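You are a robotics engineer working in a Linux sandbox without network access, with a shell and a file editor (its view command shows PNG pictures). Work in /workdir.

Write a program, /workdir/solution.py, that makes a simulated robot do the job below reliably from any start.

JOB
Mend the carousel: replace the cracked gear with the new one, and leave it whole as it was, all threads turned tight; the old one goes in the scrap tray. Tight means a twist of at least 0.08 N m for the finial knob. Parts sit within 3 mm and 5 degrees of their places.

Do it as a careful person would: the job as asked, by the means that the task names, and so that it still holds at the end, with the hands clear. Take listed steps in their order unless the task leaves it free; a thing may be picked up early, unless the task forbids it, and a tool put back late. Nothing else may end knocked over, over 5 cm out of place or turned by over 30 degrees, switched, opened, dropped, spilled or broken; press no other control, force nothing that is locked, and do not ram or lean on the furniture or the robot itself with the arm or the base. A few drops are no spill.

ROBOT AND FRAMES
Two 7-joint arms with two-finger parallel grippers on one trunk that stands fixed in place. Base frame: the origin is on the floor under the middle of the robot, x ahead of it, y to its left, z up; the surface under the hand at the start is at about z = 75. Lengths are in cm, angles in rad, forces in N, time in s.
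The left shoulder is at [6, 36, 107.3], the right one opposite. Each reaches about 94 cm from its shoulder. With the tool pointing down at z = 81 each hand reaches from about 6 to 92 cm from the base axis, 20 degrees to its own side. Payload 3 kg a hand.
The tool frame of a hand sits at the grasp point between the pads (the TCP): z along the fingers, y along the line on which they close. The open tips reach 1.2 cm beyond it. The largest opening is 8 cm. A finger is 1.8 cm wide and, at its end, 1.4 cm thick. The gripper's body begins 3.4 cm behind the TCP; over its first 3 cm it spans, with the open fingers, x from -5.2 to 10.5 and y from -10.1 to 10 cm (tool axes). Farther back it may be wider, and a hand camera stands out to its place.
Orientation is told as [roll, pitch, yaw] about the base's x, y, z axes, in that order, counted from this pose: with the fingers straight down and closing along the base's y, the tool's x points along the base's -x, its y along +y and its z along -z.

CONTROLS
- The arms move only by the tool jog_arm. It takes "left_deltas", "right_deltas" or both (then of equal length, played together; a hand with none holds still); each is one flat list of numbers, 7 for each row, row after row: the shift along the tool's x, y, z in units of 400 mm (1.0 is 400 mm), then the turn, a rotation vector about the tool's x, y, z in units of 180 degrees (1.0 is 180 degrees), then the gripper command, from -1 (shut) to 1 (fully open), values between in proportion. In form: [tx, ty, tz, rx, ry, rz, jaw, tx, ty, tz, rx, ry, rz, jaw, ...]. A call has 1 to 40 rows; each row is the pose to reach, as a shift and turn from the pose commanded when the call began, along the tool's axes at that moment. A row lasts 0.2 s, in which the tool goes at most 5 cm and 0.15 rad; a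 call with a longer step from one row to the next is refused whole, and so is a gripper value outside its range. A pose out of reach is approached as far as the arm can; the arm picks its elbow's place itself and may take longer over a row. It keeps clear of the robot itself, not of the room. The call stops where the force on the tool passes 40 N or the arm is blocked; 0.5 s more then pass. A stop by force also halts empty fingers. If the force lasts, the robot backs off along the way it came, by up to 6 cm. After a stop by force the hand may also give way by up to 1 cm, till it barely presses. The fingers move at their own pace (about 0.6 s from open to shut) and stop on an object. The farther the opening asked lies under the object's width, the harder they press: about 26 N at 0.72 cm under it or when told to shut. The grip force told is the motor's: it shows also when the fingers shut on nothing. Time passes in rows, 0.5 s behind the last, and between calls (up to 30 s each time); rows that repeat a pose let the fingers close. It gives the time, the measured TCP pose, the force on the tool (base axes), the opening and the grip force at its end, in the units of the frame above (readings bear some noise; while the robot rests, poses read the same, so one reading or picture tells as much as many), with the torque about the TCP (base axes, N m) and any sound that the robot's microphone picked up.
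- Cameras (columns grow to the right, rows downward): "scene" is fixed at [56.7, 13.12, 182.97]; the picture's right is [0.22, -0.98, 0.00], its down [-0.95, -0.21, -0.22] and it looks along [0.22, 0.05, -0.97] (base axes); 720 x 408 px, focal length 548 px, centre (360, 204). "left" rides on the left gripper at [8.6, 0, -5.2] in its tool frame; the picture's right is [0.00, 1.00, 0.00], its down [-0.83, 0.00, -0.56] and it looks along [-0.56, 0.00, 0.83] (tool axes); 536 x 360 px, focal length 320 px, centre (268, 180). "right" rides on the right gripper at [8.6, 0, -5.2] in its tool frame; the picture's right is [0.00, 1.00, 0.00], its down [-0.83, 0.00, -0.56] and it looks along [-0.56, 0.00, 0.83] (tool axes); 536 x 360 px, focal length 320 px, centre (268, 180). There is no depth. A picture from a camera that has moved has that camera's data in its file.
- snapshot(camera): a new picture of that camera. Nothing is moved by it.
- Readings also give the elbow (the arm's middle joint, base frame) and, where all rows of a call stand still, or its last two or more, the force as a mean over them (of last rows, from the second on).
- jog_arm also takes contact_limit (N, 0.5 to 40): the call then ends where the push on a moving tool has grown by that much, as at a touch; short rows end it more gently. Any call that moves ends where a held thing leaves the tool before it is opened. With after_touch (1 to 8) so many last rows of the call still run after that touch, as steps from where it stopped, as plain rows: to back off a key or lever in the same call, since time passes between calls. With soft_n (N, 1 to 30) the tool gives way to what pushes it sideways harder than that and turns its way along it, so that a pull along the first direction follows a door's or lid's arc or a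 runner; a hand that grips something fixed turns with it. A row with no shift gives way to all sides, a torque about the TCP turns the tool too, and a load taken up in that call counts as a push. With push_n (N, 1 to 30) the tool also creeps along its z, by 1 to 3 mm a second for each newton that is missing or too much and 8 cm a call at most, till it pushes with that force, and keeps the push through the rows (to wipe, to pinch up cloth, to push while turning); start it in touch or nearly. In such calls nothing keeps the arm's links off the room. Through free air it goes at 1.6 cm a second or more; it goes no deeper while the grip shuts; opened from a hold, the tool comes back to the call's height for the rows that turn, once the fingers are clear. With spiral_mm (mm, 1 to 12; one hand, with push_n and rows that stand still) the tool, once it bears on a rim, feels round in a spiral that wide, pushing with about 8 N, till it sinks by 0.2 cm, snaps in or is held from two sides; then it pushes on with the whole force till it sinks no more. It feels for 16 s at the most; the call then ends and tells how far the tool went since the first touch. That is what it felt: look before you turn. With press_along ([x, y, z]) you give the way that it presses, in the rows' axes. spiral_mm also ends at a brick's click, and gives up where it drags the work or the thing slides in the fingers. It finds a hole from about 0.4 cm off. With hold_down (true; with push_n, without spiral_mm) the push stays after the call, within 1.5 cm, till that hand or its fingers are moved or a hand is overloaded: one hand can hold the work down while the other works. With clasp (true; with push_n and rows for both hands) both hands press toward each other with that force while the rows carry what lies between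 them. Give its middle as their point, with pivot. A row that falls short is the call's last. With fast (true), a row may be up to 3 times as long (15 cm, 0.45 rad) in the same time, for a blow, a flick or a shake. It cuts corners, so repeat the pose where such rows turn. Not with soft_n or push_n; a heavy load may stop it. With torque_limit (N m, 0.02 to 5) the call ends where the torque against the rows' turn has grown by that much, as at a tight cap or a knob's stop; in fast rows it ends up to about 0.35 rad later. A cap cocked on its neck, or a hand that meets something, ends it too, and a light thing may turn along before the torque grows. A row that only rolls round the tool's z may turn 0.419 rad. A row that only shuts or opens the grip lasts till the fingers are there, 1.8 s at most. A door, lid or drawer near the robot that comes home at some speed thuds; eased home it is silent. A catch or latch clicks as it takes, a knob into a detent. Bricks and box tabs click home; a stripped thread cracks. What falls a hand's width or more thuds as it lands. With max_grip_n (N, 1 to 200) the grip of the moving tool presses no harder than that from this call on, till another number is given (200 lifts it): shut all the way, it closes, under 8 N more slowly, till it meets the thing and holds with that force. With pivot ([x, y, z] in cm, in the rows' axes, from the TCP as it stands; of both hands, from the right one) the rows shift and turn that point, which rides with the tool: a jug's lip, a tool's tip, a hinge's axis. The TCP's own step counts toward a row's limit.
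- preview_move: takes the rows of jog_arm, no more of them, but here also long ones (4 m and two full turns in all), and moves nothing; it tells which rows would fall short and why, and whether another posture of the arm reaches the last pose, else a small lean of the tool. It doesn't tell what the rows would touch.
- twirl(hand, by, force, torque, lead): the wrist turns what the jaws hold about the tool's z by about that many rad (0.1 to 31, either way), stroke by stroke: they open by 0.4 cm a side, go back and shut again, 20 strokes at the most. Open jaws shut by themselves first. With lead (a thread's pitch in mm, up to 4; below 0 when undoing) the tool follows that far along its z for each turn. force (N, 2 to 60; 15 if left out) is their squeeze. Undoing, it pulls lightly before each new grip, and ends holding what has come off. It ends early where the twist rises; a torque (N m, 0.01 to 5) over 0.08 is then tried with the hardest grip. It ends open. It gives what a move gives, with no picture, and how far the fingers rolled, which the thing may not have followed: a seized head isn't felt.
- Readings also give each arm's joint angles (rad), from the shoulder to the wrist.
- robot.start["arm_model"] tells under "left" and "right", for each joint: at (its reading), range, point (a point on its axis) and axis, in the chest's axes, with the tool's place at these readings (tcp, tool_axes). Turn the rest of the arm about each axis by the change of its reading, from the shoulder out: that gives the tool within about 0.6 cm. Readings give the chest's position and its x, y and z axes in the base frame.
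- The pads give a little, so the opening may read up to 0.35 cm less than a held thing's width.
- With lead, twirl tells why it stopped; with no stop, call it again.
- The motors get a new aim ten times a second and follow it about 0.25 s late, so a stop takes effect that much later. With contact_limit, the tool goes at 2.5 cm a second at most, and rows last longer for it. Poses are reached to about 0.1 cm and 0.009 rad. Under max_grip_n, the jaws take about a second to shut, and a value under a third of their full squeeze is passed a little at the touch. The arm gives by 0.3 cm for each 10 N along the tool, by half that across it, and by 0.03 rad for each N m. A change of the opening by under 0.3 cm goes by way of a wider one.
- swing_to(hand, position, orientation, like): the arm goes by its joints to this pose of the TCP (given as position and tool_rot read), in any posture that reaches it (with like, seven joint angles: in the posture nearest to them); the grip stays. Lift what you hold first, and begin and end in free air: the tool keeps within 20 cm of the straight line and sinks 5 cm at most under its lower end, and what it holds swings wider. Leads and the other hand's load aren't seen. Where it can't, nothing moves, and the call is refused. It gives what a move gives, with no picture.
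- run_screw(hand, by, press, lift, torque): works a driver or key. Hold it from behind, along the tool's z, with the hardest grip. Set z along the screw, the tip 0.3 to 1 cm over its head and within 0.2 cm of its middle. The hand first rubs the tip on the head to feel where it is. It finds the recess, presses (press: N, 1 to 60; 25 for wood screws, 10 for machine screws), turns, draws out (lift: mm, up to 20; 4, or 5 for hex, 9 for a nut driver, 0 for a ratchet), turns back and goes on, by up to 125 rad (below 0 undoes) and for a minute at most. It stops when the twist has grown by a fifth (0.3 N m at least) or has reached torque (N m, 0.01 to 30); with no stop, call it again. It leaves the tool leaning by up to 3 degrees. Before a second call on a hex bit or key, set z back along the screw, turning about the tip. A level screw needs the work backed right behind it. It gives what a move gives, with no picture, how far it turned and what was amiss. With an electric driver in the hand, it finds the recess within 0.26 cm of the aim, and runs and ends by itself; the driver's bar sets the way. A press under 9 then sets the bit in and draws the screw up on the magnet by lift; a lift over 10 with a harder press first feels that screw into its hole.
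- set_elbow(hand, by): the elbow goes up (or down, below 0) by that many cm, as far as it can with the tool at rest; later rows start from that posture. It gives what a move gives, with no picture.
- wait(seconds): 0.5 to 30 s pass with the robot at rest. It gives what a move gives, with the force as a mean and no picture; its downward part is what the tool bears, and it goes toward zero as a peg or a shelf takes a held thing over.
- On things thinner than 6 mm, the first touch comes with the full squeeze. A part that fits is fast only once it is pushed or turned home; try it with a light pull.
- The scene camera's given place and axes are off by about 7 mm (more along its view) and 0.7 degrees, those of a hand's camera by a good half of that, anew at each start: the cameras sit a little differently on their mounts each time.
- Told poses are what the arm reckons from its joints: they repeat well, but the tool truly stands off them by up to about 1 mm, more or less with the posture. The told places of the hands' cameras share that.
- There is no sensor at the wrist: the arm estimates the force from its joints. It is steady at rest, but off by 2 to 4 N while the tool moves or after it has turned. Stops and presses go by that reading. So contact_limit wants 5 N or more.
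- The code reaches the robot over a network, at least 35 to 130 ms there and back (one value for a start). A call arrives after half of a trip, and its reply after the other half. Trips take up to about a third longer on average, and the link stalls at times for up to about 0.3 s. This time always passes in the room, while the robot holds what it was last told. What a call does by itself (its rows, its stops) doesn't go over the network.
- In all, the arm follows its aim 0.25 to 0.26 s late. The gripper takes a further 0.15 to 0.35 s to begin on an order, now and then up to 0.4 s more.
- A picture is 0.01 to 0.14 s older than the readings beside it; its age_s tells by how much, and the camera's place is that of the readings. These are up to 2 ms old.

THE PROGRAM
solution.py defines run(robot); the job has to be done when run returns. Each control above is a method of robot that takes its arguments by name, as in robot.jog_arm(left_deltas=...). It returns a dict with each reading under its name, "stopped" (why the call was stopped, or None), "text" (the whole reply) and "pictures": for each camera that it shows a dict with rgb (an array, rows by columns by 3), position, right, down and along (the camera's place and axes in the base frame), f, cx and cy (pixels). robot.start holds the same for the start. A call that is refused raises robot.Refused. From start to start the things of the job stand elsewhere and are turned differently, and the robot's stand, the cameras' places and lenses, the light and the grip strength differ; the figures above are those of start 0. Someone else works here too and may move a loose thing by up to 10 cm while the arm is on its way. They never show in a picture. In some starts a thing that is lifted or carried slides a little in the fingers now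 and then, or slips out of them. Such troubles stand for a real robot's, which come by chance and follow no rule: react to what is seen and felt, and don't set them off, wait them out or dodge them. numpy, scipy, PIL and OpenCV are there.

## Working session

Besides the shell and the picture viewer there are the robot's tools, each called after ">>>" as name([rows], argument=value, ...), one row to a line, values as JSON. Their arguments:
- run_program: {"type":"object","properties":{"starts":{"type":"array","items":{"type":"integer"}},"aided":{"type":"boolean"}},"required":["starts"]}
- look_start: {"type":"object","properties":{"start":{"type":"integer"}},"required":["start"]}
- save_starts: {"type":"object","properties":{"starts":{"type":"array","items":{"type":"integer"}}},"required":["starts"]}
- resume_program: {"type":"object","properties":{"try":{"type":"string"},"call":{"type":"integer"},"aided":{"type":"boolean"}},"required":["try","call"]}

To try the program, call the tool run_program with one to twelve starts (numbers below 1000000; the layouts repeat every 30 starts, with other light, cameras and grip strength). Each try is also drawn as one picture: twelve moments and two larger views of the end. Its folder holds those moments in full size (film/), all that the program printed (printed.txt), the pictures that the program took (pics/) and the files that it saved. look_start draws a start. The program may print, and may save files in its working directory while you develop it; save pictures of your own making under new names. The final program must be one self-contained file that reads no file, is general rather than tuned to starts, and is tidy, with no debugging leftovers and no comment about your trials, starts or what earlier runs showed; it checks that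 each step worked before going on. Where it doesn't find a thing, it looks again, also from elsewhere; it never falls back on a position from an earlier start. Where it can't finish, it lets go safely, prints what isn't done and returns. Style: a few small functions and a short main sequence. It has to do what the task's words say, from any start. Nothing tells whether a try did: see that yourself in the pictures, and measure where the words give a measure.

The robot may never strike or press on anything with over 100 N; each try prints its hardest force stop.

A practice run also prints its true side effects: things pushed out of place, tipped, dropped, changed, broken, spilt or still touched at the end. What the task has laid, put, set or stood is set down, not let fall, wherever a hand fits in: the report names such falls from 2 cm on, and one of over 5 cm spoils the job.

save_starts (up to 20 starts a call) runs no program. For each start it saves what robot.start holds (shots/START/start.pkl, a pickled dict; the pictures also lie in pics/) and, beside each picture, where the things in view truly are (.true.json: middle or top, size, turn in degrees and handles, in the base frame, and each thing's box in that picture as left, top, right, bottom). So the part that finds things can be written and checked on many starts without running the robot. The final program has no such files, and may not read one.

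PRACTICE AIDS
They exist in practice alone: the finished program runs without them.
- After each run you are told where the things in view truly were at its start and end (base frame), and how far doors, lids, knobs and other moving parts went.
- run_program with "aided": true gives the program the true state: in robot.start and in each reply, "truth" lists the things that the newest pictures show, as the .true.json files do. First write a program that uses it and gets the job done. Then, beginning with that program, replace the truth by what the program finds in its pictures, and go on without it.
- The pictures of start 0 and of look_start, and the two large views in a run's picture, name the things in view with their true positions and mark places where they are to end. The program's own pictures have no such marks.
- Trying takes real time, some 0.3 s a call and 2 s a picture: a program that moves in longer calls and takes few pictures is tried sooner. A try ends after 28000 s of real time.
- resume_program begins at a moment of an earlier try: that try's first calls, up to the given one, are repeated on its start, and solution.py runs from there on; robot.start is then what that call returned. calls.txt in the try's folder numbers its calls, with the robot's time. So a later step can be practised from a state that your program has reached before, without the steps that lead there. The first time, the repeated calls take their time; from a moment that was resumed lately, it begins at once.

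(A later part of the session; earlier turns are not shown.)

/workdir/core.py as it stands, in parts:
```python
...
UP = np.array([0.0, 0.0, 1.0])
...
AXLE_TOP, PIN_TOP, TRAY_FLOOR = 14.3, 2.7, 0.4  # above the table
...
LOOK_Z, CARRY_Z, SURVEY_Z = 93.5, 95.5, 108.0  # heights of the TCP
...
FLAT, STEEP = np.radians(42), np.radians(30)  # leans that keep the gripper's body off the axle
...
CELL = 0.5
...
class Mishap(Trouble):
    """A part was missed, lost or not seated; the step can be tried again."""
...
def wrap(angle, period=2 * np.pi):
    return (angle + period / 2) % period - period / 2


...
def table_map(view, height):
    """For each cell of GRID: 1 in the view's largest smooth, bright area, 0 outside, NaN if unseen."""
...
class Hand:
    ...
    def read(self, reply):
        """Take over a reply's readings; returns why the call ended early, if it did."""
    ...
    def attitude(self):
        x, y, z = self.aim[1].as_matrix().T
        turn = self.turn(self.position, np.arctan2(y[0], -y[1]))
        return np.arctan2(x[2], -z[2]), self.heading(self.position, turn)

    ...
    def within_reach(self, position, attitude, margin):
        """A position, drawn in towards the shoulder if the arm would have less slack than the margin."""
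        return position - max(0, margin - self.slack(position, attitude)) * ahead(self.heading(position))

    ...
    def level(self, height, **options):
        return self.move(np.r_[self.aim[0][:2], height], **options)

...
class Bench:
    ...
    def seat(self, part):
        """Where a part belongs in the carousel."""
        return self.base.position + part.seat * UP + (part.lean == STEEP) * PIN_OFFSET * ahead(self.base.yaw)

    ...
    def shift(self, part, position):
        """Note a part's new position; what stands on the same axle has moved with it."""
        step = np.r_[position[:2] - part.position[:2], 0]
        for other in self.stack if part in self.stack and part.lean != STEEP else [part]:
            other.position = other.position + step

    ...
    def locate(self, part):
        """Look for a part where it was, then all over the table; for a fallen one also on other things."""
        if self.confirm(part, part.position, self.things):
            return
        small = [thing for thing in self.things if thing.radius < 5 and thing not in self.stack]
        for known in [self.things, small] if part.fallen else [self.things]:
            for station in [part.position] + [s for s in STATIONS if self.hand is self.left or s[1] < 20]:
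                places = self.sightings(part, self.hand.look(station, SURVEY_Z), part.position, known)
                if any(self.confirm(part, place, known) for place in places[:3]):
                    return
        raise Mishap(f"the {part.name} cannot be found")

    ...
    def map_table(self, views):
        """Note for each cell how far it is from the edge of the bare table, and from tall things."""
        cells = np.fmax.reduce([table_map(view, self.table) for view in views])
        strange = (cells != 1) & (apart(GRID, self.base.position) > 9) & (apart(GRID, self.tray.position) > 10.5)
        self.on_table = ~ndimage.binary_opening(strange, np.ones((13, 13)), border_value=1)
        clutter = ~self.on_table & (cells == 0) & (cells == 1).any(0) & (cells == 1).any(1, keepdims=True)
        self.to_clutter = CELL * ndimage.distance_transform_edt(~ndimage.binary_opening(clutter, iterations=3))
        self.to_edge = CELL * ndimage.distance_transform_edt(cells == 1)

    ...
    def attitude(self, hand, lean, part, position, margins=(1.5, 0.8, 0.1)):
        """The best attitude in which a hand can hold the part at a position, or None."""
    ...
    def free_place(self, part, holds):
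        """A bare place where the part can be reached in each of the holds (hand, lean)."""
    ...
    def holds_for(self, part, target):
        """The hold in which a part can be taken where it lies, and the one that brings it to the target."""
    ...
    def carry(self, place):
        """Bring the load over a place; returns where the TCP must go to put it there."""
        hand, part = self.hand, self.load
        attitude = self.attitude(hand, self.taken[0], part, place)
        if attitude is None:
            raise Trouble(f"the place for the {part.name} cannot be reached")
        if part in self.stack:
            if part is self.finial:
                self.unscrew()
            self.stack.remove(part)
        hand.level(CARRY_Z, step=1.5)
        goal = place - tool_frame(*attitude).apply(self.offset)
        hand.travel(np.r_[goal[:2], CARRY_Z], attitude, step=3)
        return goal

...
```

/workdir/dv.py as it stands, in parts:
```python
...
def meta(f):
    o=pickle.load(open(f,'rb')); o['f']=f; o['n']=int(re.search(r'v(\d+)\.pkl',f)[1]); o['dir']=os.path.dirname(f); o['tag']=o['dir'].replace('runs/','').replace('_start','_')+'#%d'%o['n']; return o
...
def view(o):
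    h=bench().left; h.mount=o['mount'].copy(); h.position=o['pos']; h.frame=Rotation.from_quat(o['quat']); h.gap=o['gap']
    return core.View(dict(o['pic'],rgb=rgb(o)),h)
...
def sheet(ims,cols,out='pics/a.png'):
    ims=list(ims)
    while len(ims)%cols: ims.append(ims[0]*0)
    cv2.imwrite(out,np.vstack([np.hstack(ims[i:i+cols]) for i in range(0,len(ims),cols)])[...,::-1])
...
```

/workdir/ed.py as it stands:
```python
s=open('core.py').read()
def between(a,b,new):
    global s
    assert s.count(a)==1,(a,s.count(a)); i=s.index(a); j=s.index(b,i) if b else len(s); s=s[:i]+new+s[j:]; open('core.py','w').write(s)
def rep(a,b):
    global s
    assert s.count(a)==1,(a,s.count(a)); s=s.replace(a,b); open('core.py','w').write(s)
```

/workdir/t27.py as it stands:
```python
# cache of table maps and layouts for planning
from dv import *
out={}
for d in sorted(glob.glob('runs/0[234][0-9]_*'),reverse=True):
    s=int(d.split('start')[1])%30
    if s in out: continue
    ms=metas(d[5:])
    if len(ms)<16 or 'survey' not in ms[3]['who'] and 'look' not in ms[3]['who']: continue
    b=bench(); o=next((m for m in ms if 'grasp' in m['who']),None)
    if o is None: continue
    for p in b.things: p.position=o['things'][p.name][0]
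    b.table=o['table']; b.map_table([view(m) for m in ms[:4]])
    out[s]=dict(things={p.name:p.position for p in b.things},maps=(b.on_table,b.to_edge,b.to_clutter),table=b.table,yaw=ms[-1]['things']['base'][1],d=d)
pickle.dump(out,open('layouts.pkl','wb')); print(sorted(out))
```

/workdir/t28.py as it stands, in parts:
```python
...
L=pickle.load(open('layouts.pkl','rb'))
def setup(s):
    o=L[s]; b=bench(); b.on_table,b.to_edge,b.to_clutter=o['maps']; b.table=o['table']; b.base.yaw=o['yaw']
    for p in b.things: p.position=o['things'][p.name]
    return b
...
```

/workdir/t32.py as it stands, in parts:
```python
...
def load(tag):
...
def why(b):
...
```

View /workdir/pics/a.png

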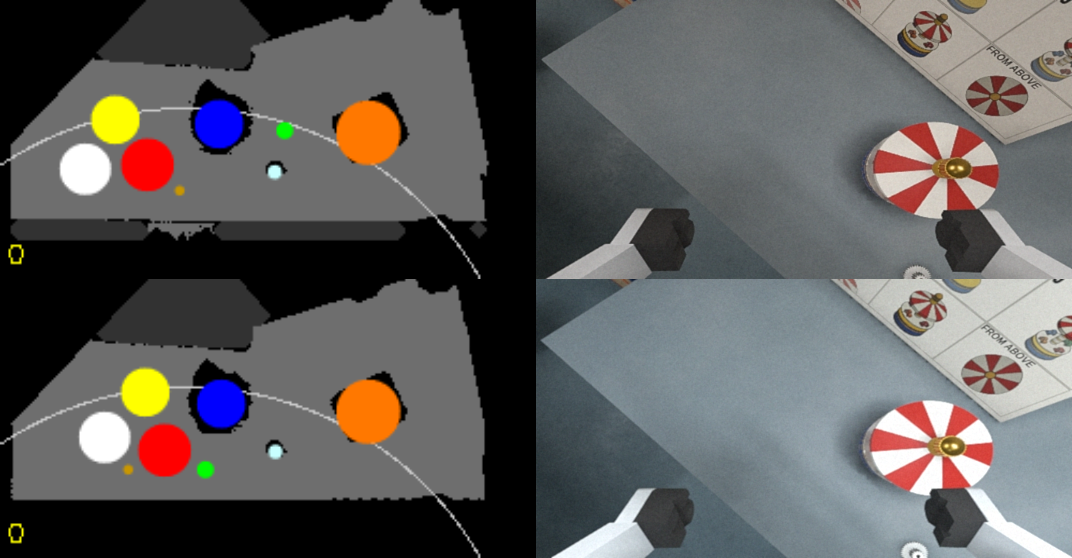

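```bash
cd /workdir && cat > t33.py <<'E'
from dv import *
out={}
for d in sorted(glob.glob('runs/0[234][0-9]_*'),reverse=True):
    s=int(d.split('start')[1])
    if s in out: continue
    ms=[meta(f) for f in sorted(glob.glob(d+'/v[0-9][0-9][0-9].pkl'))[:4]]
    if len(ms)<4 or 'look' not in ms[3]['who'] or abs(ms[3]['pos'][2]-108)>1: continue
    out[s]=np.array([table_map(view(m),75) for m in ms],np.float16)
pickle.dump(out,open('cells.pkl','wb')); print(len(out))
E
cat > t34.py <<'E'
from dv import *
C=pickle.load(open('cells.pkl','rb')); ims=[]
for s in sorted(C,key=lambda s:(s%30,s)):
    c=np.fmax.reduce(C[s]).astype(np.float32)
    if len(sys.argv)>1: c=trim(c)
    im=np.dstack([np.where(np.isnan(c),0,np.where(c==1,200,70))]*3).astype(np.uint8)[::-1,::-1]
    im=cv2.resize(im,None,fx=.5,fy=.5,interpolation=cv2.INTER_AREA); cv2.putText(im,str(s),(1,9),0,.33,(255,255,0),1); ims.append(im)
sheet(ims,9)
E
python t33.py && python t34.py
```

```text
78
```

View /workdir/pics/a.png

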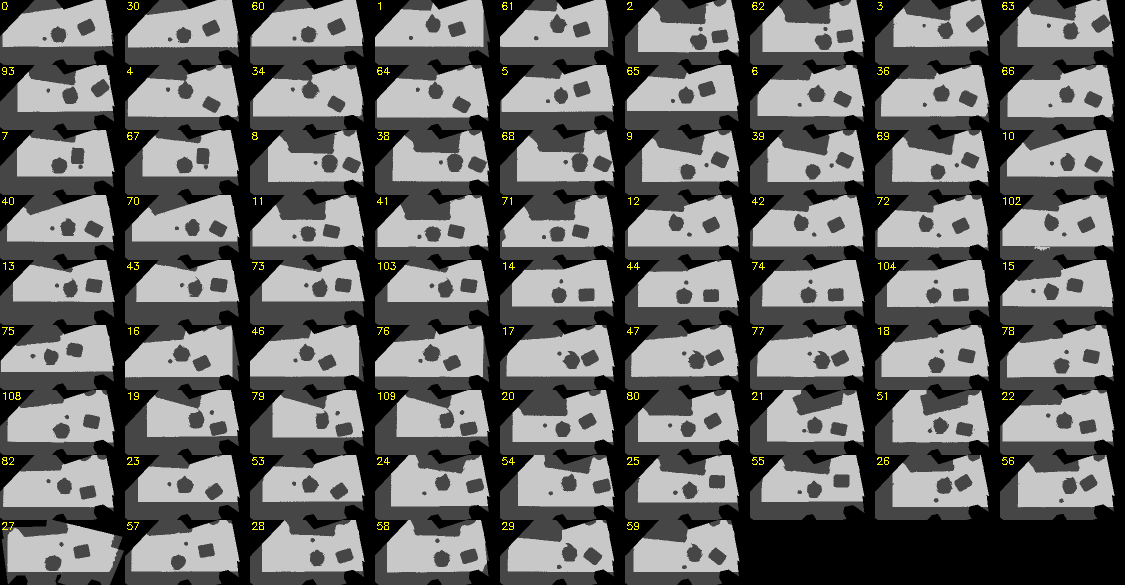

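```bash
cd /workdir && python - <<'E'
from ed import *
rep('''        strange = (cells != 1)''','''        widths = (cells == 1).sum(1)
        cells[:np.argmax(widths > 0.6 * widths.max())] = 0  # the front edge is straight
        strange = (cells != 1)''')
rep("(cells == 1).any(0) & (cells == 1).any(1, keepdims=True)\n","(CELL * (cells == 1).cumsum(0) > 10)\n")
rep('''        raise Mishap(f"the {part.name} cannot be found")''','''        raise (Trouble if part.fallen else Mishap)(f"the {part.name} cannot be found")''')
rep('''        hand.level(CARRY_Z, step=1.5)
        goal = place''','''        hand.level(max(LOOK_Z, min(CARRY_Z, self.table + AXLE_TOP + part.hold + 2)), step=1.5)
        goal = place''')
E
python t27.py >/dev/null; cat > t35.py <<'E'
from t32 import *
rng=np.random.default_rng(int(sys.argv[1])); n=bad=0
print(np.sort([wrap(np.degrees(L[s]['yaw'])+135,360) for s in L]).round(0)) if sys.argv[1]=='0' else 0
for rep in range(3):
  for s in sorted(L)[int(sys.argv[1])::2]:
    b=setup(s); d=np.r_[rng.uniform(-2,2,2),0]*(rep>0); b.shift(b.base,b.base.position+d)
    b.shift(b.base,b.base.position+b.left.within_reach(b.finial.position,(0,0),2)-b.finial.position)
    try:
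        for p in b.finial,b.canopy,b.platform,b.lid,b.drive:
            h,need=b.holds_for(p,None)
            if h!=need: print(s,'other hand',p.name)
            b.stack.remove(p); p.position=b.free_place(p,[(b.left,p.lean)])
    except Trouble as e: print(s,d,e); continue
    out=[]
    for y in np.arange(-225,-55,10):
        b.base.yaw=np.radians(y); b.old_gear.position=b.seat(b.old_gear); n+=1
        if not b.attitude(b.left,STEEP,b.old_gear,b.old_gear.position): out.append((int(y+135),why(b))); bad+=1
    if out: print(s,b.base.position[:2].round(0),[o[0] for o in out],out[len(out)//2][1][:50])
print(n,bad)
E
export OMP_NUM_THREADS=1; python t35.py 0 > o1.txt & python t35.py 1 | tail -22; wait; head -1 o1.txt; tail -22 o1.txt
```

```text
3 [79. 10.] [70] l t91 s-0 base 0.4 | l t181 s-11 base 0.4 | r t-40
13 [80. 10.] [70] l t91 s-1 base 0.4 | l t181 s-12 base 0.4 | r t-40
19 [80.  8.] [70] l t92 s-2 base 0.4 | l t182 s-12 base 0.4 | r t-41
3 [79. 11.] [70] l t90 s-0 base 0.4 | l t180 s-11 base 0.4 | r t-39
13 [80.  9.] [70] l t91 s-2 base 0.4 | l t181 s-12 base 0.4 | r t-40
19 [78.  9.] [70] l t92 s-0 base 0.4 | l t182 s-10 base 0.4 | r t-40
3 [79. 10.] [70] l t91 s-1 base 0.4 | l t181 s-11 base 0.4 | r t-39
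13 [80. 10.] [70] l t90 s-1 base 0.4 | l t180 s-12 base 0.4 | r t-40
19 [80. 10.] [70] l t91 s-2 base 0.4 | l t181 s-12 base 0.4 | r t-40
765 9
[-90. -54. -46. -36. -34. -19. -18. -14.   3.  10.  22.  22.  25.  26.  31.  33.  36.  36.  37.  38.  42.  47.  52.  69. 135. 135. 135. 135. 135. 135.]
[-90. -54. -46. -36. -34. -19. -18. -14.   3.  10.  22.  22.  25.  26.  31.  33.  36.  36.  37.  38.  42.  47.  52.  69. 135. 135. 135. 135. 135. 135.]
4 [83. 20.] [70] l t83 s0 base 0.4 | l t173 s-11 base 0.4 | r t-36 
8 [75.  1.] [60, 70] l t98 s-2 base 0.4 | l t188 s-11 base 0.4 | r t-44
24 [81. 11.] [70] l t90 s-1 base 0.4 | l t180 s-12 base 0.4 | r t-39
26 [79. 10.] [70] l t91 s-0 base 0.4 | l t181 s-11 base 0.4 | r t-40
4 [83. 19.] [70] l t84 s-0 base 0.4 | l t174 s-12 base 0.4 | r t-36
8 [76.  1.] [60, 70] l t98 s-3 base 0.4 | l t188 s-12 base 0.4 | r t-44
24 [80. 10.] [70] l t91 s-1 base 0.4 | l t181 s-12 base 0.4 | r t-40
8 [75. -1.] [60, 70] l t99 s-3 base 0.4 | l t189 s-11 base 0.4 | r t315
24 [81. 12.] [70] l t89 s-1 base 0.4 | l t179 s-11 base 0.4 | r t-39
26 [80. 12.] [70] l t90 s-0 base 0.4 | l t180 s-11 base 0.4 | r t-39
765 13
```

```bash
cd /workdir && python - <<'E'
from ed import *
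rep("max(LOOK_Z, min(CARRY_Z, self.table + AXLE_TOP + part.hold + 2))","max(LOOK_Z, self.table + AXLE_TOP + part.hold + 2)")
E
python t32.py | cut -c1-90; awk 'length>120' core.py; python - <<'E'
import ast,re
s=open('core.py').read(); t=ast.parse(s)
names={n.name for n in ast.walk(t) if isinstance(n,(ast.FunctionDef,ast.ClassDef))}|{n.id for n in ast.walk(t) if isinstance(n,ast.Name) and isinstance(n.ctx,ast.Store)}|{n.attr for n in ast.walk(t) if isinstance(n,ast.Attribute) and isinstance(n.ctx,ast.Store)}
print('unused',[n for n in names if len(re.findall(r'\b%s\b'%n,s))<2])
print(sorted((n.end_lineno-n.lineno+1,n.name) for n in ast.walk(t) if isinstance(n,ast.FunctionDef))[-6:])
print([l.strip() for l in s.split('\n') if 'print(' in l or 'open(' in l or 'truth' in l])
E
cp core.py core_v7.py; cp core.py solution.py; wc -l solution.py
```

```text
046_start102 l t34 s12 base 0.4 | l t124 s-1 base 0.4 | r t14 s-9 base 0.4 | r t284 s-15 b
039_start42 l t31 s12 base 0.4 | l t121 s-1 base 0.4 | r t17 s-8 base 0.4 | r t287 s-14 ba
unused []
[(20, 'attitude'), (20, 'move'), (20, 'screw'), (21, 'pass_over'), (26, '__init__'), (27, 'posture')]
['print(f"Trying again: {mishap}.")', 'print("The carousel is mended.")', 'print(f"Stopped because {trouble}. Not done: {\', \'.join(steps)}.")']
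1068 solution.py
```

>>> run_program(starts=[120,121,122,123,124,125,126,127,128,129,130,131])

```text
start 120: the program ran to its end; ended at 867 s after 442 calls; force stops 0; side effects: none; picture: runs/047_start120/film.png
truly, at the start (base frame, cm): carousel base middle [75.5, 21.3, 82.2], turned -57.0 degrees; base lid middle [75.5, 21.3, 78.6], turned -57.0 degrees; car platform middle [75.5, 21.3, 82.8], turned -57.0 degrees; striped canopy middle [75.5, 21.3, 86.5], turned -57.0 degrees; new gear middle [70.8, 35.1, 75.9], turned -169.0 degrees; finial knob middle [75.5, 21.3, 89.8], turned -57.0 degrees; scrap tray top [81.7, -6.0, 75.4], turned -65.0 degrees; scrap tray middle [81.7, -6.0, 76.5], turned -65.0 degrees
truly, at the end (base frame, cm): carousel base middle [75.5, 21.2, 82.2], turned -58.0 degrees; base lid middle [75.5, 21.3, 78.6], turned -55.0 degrees; car platform middle [75.5, 21.2, 82.8], turned -57.0 degrees; striped canopy middle [75.5, 21.2, 86.5], turned -57.0 degrees; finial knob middle [75.5, 21.2, 89.8], turned -122.0 degrees; cracked gear middle [81.4, -6.0, 76.3], turned -108.0 degrees; scrap tray top [81.7, -6.0, 75.4], turned -65.0 degrees
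The carousel is mended.

start 121: the program ran to its end; ended at 860 s after 453 calls; force stops 0; side effects: none; picture: runs/047_start121/film.png
truly, at the start (base frame, cm): carousel base middle [84.8, 22.1, 82.2], turned -122.0 degrees; base lid middle [84.8, 22.1, 78.6], turned -122.0 degrees; car platform middle [84.8, 22.1, 82.8], turned -122.0 degrees; striped canopy middle [84.8, 22.1, 86.5], turned -122.0 degrees; new gear middle [71.6, 44.0, 75.9], turned -139.0 degrees; finial knob middle [84.8, 22.1, 89.8], turned -122.0 degrees; scrap tray top [80.1, -1.4, 75.4], turned -72.0 degrees; scrap tray middle [80.1, -1.4, 76.5], turned -72.0 degrees
truly, at the end (base frame, cm): carousel base middle [84.7, 22.1, 82.2], turned -125.0 degrees; base lid middle [84.8, 22.1, 78.6], turned -123.0 degrees; car platform middle [84.7, 22.1, 82.8], turned -122.0 degrees; striped canopy middle [84.8, 22.1, 86.5], turned -122.0 degrees; finial knob middle [84.7, 22.1, 89.8], turned 172.0 degrees; cracked gear middle [80.0, -1.6, 76.3], turned -156.0 degrees; scrap tray top [80.1, -1.4, 75.4], turned -72.0 degrees
The carousel is mended.

start 122: the program ran to its end; ended at 928 s after 459 calls; force stops 0; side effects: none; picture: runs/047_start122/film.png
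truly, at the start (base frame, cm): carousel base middle [69.0, 5.4, 82.2], turned -135.0 degrees; base lid middle [69.0, 5.4, 78.6], turned -135.0 degrees; car platform middle [69.0, 5.4, 82.8], turned -135.0 degrees; striped canopy middle [69.0, 5.4, 86.5], turned -135.0 degrees; new gear middle [81.1, 4.2, 75.9], turned -137.0 degrees; finial knob middle [69.0, 5.4, 89.8], turned -135.0 degrees; scrap tray top [73.8, -14.6, 75.4], turned -82.0 degrees
truly, at the end (base frame, cm): carousel base middle [68.8, 5.3, 82.2], turned -129.0 degrees; base lid middle [68.9, 5.2, 78.6], turned -131.0 degrees; car platform middle [68.9, 5.2, 82.8], turned -132.0 degrees; striped canopy middle [68.9, 5.2, 86.5], turned -134.0 degrees; finial knob middle [68.8, 5.3, 89.8], turned 162.0 degrees; cracked gear middle [73.4, -14.6, 76.3], turned -172.0 degrees; scrap tray top [73.8, -14.6, 75.4], turned -82.0 degrees
Trying again: the fingers are empty.
The carousel is mended.

start 123: the program ran to its end; ended at 918 s after 478 calls; force stops 0; side effects: none; picture: runs/047_start123/film.png
truly, at the start (base frame, cm): carousel base middle [78.9, 9.5, 82.2], turned -71.0 degrees; base lid middle [78.9, 9.5, 78.6], turned -71.0 degrees; car platform middle [78.9, 9.5, 82.8], turned -71.0 degrees; striped canopy middle [78.9, 9.5, 86.5], turned -71.0 degrees; new gear middle [84.3, 31.1, 75.9], turned -112.0 degrees; finial knob middle [78.9, 9.5, 89.8], turned -71.0 degrees; scrap tray top [85.7, -20.1, 75.4], turned -55.0 degrees; scrap tray middle [85.7, -20.1, 76.5], turned -55.0 degrees
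truly, at the end (base frame, cm): carousel base middle [79.0, 9.5, 82.2], turned -72.0 degrees; base lid middle [79.0, 9.5, 78.6], turned -72.0 degrees; car platform middle [79.0, 9.5, 82.8], turned -73.0 degrees; striped canopy middle [78.9, 9.5, 86.5], turned -72.0 degrees; finial knob middle [79.0, 9.5, 89.8], turned -137.0 degrees; cracked gear middle [85.5, -20.1, 76.3], turned -122.0 degrees; scrap tray top [85.7, -20.1, 75.4], turned -55.0 degrees
Trying again: the platform has moved.
The carousel is mended.

start 124: the program ran to its end; ended at 1136 s after 591 calls; force stops 0; side effects: none; picture: runs/047_start124/film.png
truly, at the start (base frame, cm): carousel base middle [83.5, 19.8, 82.2], turned -138.0 degrees; base lid middle [83.5, 19.8, 78.6], turned -138.0 degrees; car platform middle [83.5, 19.8, 82.8], turned -138.0 degrees; striped canopy middle [83.5, 19.8, 86.5], turned -138.0 degrees; new gear middle [85.2, 37.2, 75.9], turned -119.0 degrees; finial knob middle [83.5, 19.8, 89.8], turned -138.0 degrees; scrap tray top [70.4, -6.0, 75.4], turned -118.0 degrees; scrap tray middle [70.4, -6.0, 76.5], turned -118.0 degrees
truly, at the end (base frame, cm): carousel base middle [83.4, 19.9, 82.2], turned -138.0 degrees; base lid middle [83.4, 19.9, 78.6], turned -139.0 degrees; car platform middle [83.4, 19.9, 82.8], turned -145.0 degrees; striped canopy middle [83.4, 19.9, 86.5], turned -139.0 degrees; finial knob middle [83.4, 19.9, 89.8], turned 9.0 degrees
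Trying again: the fingers are empty.
Trying again: the fingers are empty.
Trying again: the platform has moved.
The carousel is mended.

start 125: the program ran to its end; ended at 888 s after 444 calls; force stops 0; side effects: none; picture: runs/047_start125/film.png
truly, at the start (base frame, cm): carousel base middle [78.7, 18.8, 82.2], turned -96.0 degrees; base lid middle [78.7, 18.8, 78.6], turned -96.0 degrees; car platform middle [78.7, 18.8, 82.8], turned -96.0 degrees; striped canopy middle [78.7, 18.8, 86.5], turned -96.0 degrees; new gear middle [73.1, 31.7, 75.9], turned 76.0 degrees; finial knob middle [78.7, 18.8, 89.8], turned -96.0 degrees; scrap tray top [84.5, -1.7, 75.4], turned -73.0 degrees
truly, at the end (base frame, cm): carousel base middle [78.6, 18.9, 82.2], turned -100.0 degrees; base lid middle [78.6, 18.9, 78.6], turned -99.0 degrees; car platform middle [78.6, 18.9, 82.8], turned -96.0 degrees; striped canopy middle [78.6, 18.9, 86.5], turned -97.0 degrees; finial knob middle [78.6, 18.9, 89.8], turned -164.0 degrees; cracked gear middle [84.4, -1.6, 76.3], turned 169.0 degrees; scrap tray top [84.5, -1.7, 75.4], turned -73.0 degrees
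The carousel is mended.

start 126: the program ran to its end; ended at 838 s after 430 calls; force stops 0; side effects: none; picture: runs/047_start126/film.png
truly, at the start (base frame, cm): carousel base middle [80.0, 13.8, 82.2], turned -66.0 degrees; base lid middle [80.0, 13.8, 78.6], turned -66.0 degrees; car platform middle [80.0, 13.8, 82.8], turned -66.0 degrees; striped canopy middle [80.0, 13.8, 86.5], turned -66.0 degrees; new gear middle [69.3, 30.0, 75.9], turned 167.0 degrees; finial knob middle [80.0, 13.8, 89.8], turned -66.0 degrees; scrap tray top [75.1, -12.2, 75.4], turned -115.0 degrees; scrap tray middle [75.1, -12.2, 76.5], turned -115.0 degrees
truly, at the end (base frame, cm): carousel base middle [80.0, 13.8, 82.2], turned -67.0 degrees; base lid middle [80.0, 13.8, 78.6], turned -67.0 degrees; car platform middle [80.1, 13.8, 82.8], turned -68.0 degrees; striped canopy middle [80.1, 13.8, 86.5], turned -66.0 degrees; finial knob middle [80.0, 13.8, 89.8], turned -147.0 degrees; cracked gear middle [74.7, -12.2, 76.3], turned -83.0 degrees; scrap tray top [75.1, -12.2, 75.4], turned -115.0 degrees
The carousel is mended.

start 127: the program ran to its end; ended at 835 s after 443 calls; force stops 0; side effects: none; picture: runs/047_start127/film.png
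truly, at the start (base frame, cm): carousel base middle [74.7, 20.0, 82.2], turned -97.0 degrees; base lid middle [74.7, 20.0, 78.6], turned -97.0 degrees; car platform middle [74.7, 20.0, 82.8], turned -97.0 degrees; striped canopy middle [74.7, 20.0, 86.5], turned -97.0 degrees; new gear middle [72.7, -1.1, 75.9], turned -72.0 degrees; finial knob middle [74.7, 20.0, 89.8], turned -97.0 degrees; scrap tray top [83.0, 2.0, 75.4], turned 177.0 degrees
truly, at the end (base frame, cm): carousel base middle [74.7, 20.0, 82.2], turned -100.0 degrees; base lid middle [74.6, 20.0, 78.6], turned -99.0 degrees; car platform middle [74.6, 20.0, 82.8], turned -97.0 degrees; striped canopy middle [74.6, 20.0, 86.5], turned -97.0 degrees; finial knob middle [74.7, 20.0, 89.8], turned -172.0 degrees; cracked gear middle [83.0, 2.1, 76.3], turned -159.0 degrees; scrap tray top [83.0, 2.0, 75.4], turned 177.0 degrees
The carousel is mended.

start 128: the program ran to its end; ended at 851 s after 431 calls; force stops 0; side effects: none; picture: runs/047_start128/film.png
truly, at the start (base frame, cm): carousel base middle [75.4, 0.6, 82.2], turned -152.0 degrees; base lid middle [75.4, 0.6, 78.6], turned -152.0 degrees; car platform middle [75.4, 0.6, 82.8], turned -152.0 degrees; striped canopy middle [75.4, 0.6, 86.5], turned -152.0 degrees; new gear middle [77.0, 14.1, 75.9], turned 146.0 degrees; finial knob middle [75.4, 0.6, 89.8], turned -152.0 degrees; scrap tray top [74.8, -21.4, 75.4], turned -115.0 degrees; scrap tray middle [74.8, -21.4, 76.5], turned -115.0 degrees
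truly, at the end (base frame, cm): carousel base middle [75.4, 0.7, 82.2], turned -149.0 degrees; base lid middle [75.4, 0.6, 78.6], turned -152.0 degrees; car platform middle [75.4, 0.6, 82.8], turned -153.0 degrees; striped canopy middle [75.4, 0.6, 86.5], turned -152.0 degrees; finial knob middle [75.4, 0.7, 89.8], turned 142.0 degrees; cracked gear middle [74.4, -21.5, 76.3], turned -120.0 degrees; scrap tray top [74.8, -21.4, 75.4], turned -115.0 degrees
The carousel is mended.

start 129: the program ran to its end; ended at 841 s after 433 calls; force stops 0; side effects: none; picture: runs/047_start129/film.png
truly, at the start (base frame, cm): carousel base middle [68.8, 16.8, 82.2], turned -126.0 degrees; base lid middle [68.8, 16.8, 78.6], turned -126.0 degrees; car platform middle [68.8, 16.8, 82.8], turned -126.0 degrees; striped canopy middle [68.8, 16.8, 86.5], turned -126.0 degrees; new gear middle [74.4, -2.1, 75.9], turned 7.0 degrees; finial knob middle [68.8, 16.8, 89.8], turned -126.0 degrees; scrap tray top [79.3, -14.8, 75.4], turned -115.0 degrees; scrap tray middle [79.3, -14.8, 76.5], turned -115.0 degrees
truly, at the end (base frame, cm): carousel base middle [68.9, 16.7, 82.2], turned -128.0 degrees; base lid middle [68.8, 16.7, 78.6], turned -126.0 degrees; car platform middle [68.9, 16.7, 82.8], turned -127.0 degrees; striped canopy middle [68.9, 16.7, 86.5], turned -127.0 degrees; finial knob middle [68.9, 16.7, 89.8], turned 161.0 degrees; cracked gear middle [79.1, -15.0, 76.3], turned -119.0 degrees; scrap tray top [79.3, -14.8, 75.4], turned -115.0 degrees
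The carousel is mended.

start 130: the program ran to its end; ended at 911 s after 445 calls; force stops 0; side effects: none; picture: runs/047_start130/film.png
truly, at the start (base frame, cm): carousel base middle [77.0, 12.3, 82.2], turned -82.0 degrees; base lid middle [77.0, 12.3, 78.6], turned -82.0 degrees; car platform middle [77.0, 12.3, 82.8], turned -82.0 degrees; striped canopy middle [77.0, 12.3, 86.5], turned -82.0 degrees; new gear middle [76.2, 27.8, 75.9], turned 39.0 degrees; finial knob middle [77.0, 12.3, 89.8], turned -82.0 degrees; scrap tray top [75.5, -13.0, 75.4], turned -118.0 degrees
truly, at the end (base frame, cm): carousel base middle [77.0, 12.3, 82.2], turned -80.0 degrees; base lid middle [77.1, 12.3, 78.6], turned -84.0 degrees; car platform middle [77.0, 12.3, 82.8], turned -81.0 degrees; striped canopy middle [77.0, 12.3, 86.5], turned -81.0 degrees; finial knob middle [77.0, 12.3, 89.8], turned -172.0 degrees; cracked gear middle [75.3, -12.8, 76.3], turned -93.0 degrees; scrap tray top [75.5, -13.0, 75.4], turned -118.0 degrees
The carousel is mended.

start 131: the program ran to its end; ended at 870 s after 449 calls; force stops 0; side effects: none; picture: runs/047_start131/film.png
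truly, at the start (base frame, cm): carousel base middle [71.6, 21.9, 82.2], turned -59.0 degrees; base lid middle [71.6, 21.9, 78.6], turned -59.0 degrees; car platform middle [71.6, 21.9, 82.8], turned -59.0 degrees; striped canopy middle [71.6, 21.9, 86.5], turned -59.0 degrees; new gear middle [67.9, 35.4, 75.9], turned 22.0 degrees; finial knob middle [71.6, 21.9, 89.8], turned -59.0 degrees; scrap tray top [73.2, -0.9, 75.4], turned -103.0 degrees; scrap tray middle [73.2, -0.9, 76.5], turned -103.0 degrees
truly, at the end (base frame, cm): carousel base middle [71.7, 21.8, 82.2], turned -67.0 degrees; base lid middle [71.6, 21.8, 78.6], turned -66.0 degrees; car platform middle [71.6, 21.9, 82.8], turned -67.0 degrees; striped canopy middle [71.6, 21.9, 86.5], turned -67.0 degrees; finial knob middle [71.7, 21.8, 89.8], turned -141.0 degrees; cracked gear middle [73.1, -0.9, 76.3], turned -71.0 degrees; scrap tray top [73.2, -0.9, 75.4], turned -103.0 degrees
Trying again: the green gear has moved.
The carousel is mended.
```

View /workdir/runs/047_start124/film.png

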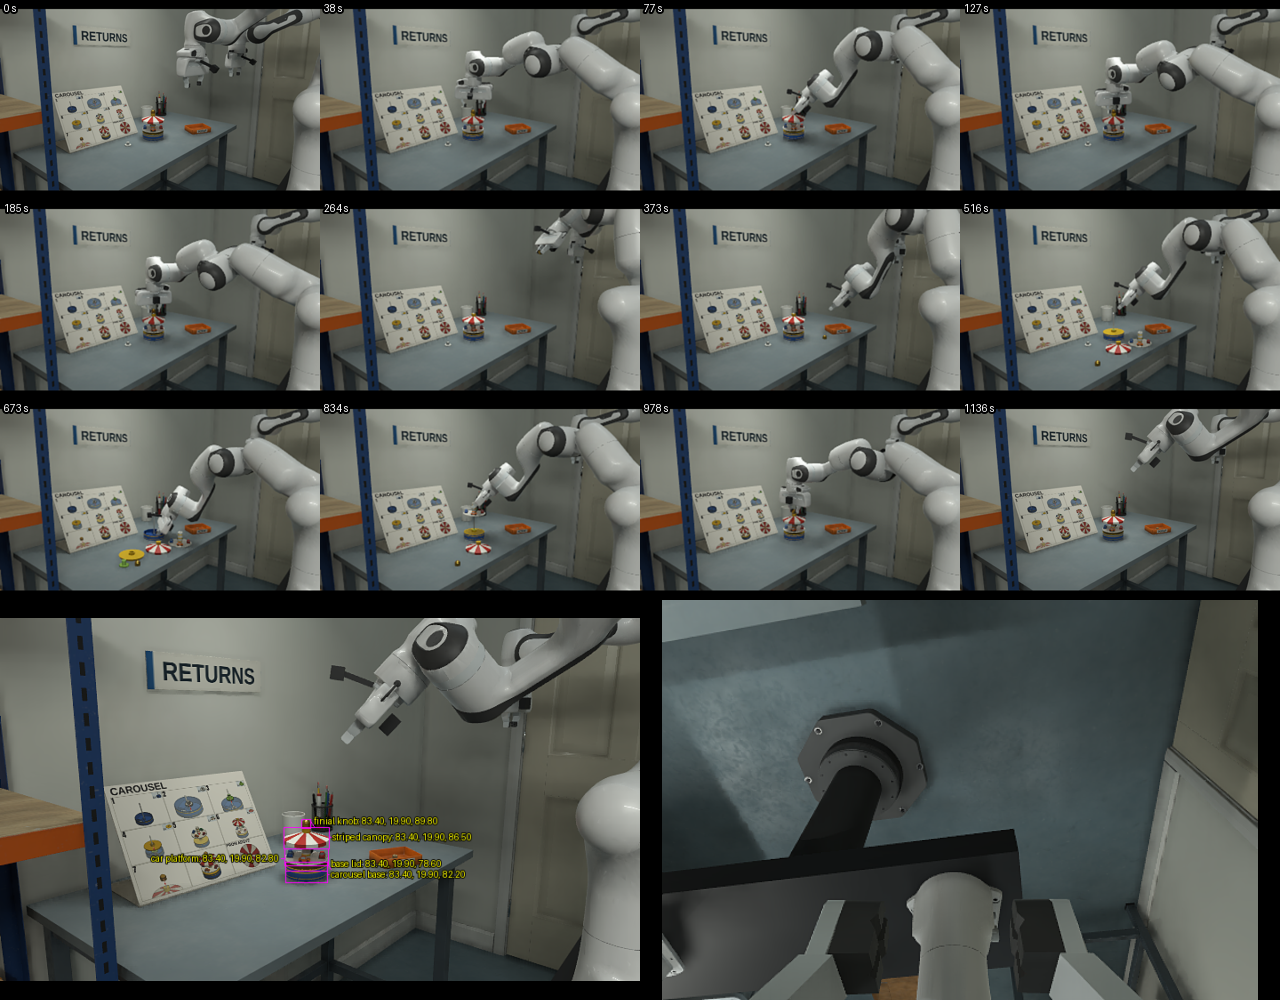

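```bash
cd /workdir; ls runs/047_start124 runs/047_start124/film | tr '\n' ' '; ls runs/047_start124/pics | tail -4; cat runs/047_start124/pics/$(ls runs/047_start124/pics | grep json | tail -1) | tr -d ' \n' | cut -c1-400
```

```text
runs/047_start124: calls.txt film film.png pics printed.txt solution.py  runs/047_start124/film: 00_0s.png 01_38s.png 02_77s.png 03_127s.png 04_185s.png 05_264s.png 06_373s.png 07_516s.png 08_673s.png 09_834s.png 10_978s.png 11_1136s.png 638_left.json
638_left.png
648_left.json
648_left.png
{"position":[82.86,19.12,103.16],"right":[0.5479,-0.8365,-0.0039],"down":[-0.8293,-0.5425,-0.1341],"along":[0.1101,0.0768,-0.991],"f":320.0,"cx":268.0,"cy":180.0,"age_s":0.08}
```

```bash
cd /workdir && python - <<'E'
from t28 import *
import json
ims=[]
for s in range(120,132):
    T=L[s%30]['things']; best={}
    for f in sorted(glob.glob(f'runs/047_start{s}/pics/*.json'),key=lambda f:int(os.path.basename(f).split('_')[0])):
        if '/000_' in f: continue
        j=json.load(open(f)); im=cv2.imread(f[:-4]+'png')[...,::-1]
        for k,r in ('base',7),('tray',5):
            l=np.array([j['right'],j['down'],j['along']])@(T[k]+UP-j['position']); c=l[:2]/l[2]*j['f']+[j['cx'],j['cy']]
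            if l[2]<5 or j['along'][2]>-.97 or np.hypot(*(c-[268,180]))>60: continue
            w=int(r*j['f']/l[2]); x=cv2.resize(cv2.getRectSubPix(im.copy(),(2*w,2*w),tuple(map(float,c))),(200,200),interpolation=cv2.INTER_CUBIC)
            m=x[50:150,50:150].mean((0,1))
            if k=='tray' or m[2]>m[0]*1.05 and (x[70:130,70:130,1].astype(int)-x[70:130,70:130,2]>25).mean()>.2: best[k]=x
    for k in 'base','tray':
        x=best.get(k,np.zeros((200,200,3),np.uint8)); cv2.putText(x,str(s),(3,12),0,.45,(255,255,0),1); ims.append(x)
sheet(ims,6)
E
cmp core.py solution.py && cmp solution.py runs/047_start124/solution.py && echo same; head -3 runs/047_start122/calls.txt | cut -c1-200; grep -il "leant\|blocked" runs/047_*/calls.txt; grep -i "thud\|left the tool" runs/047_*/calls.txt | cut -c1-220 | head
```

```text
same
1 2.2 s jog_arm
2 7.3 s swing_to
3 9.6 s jog_arm
```

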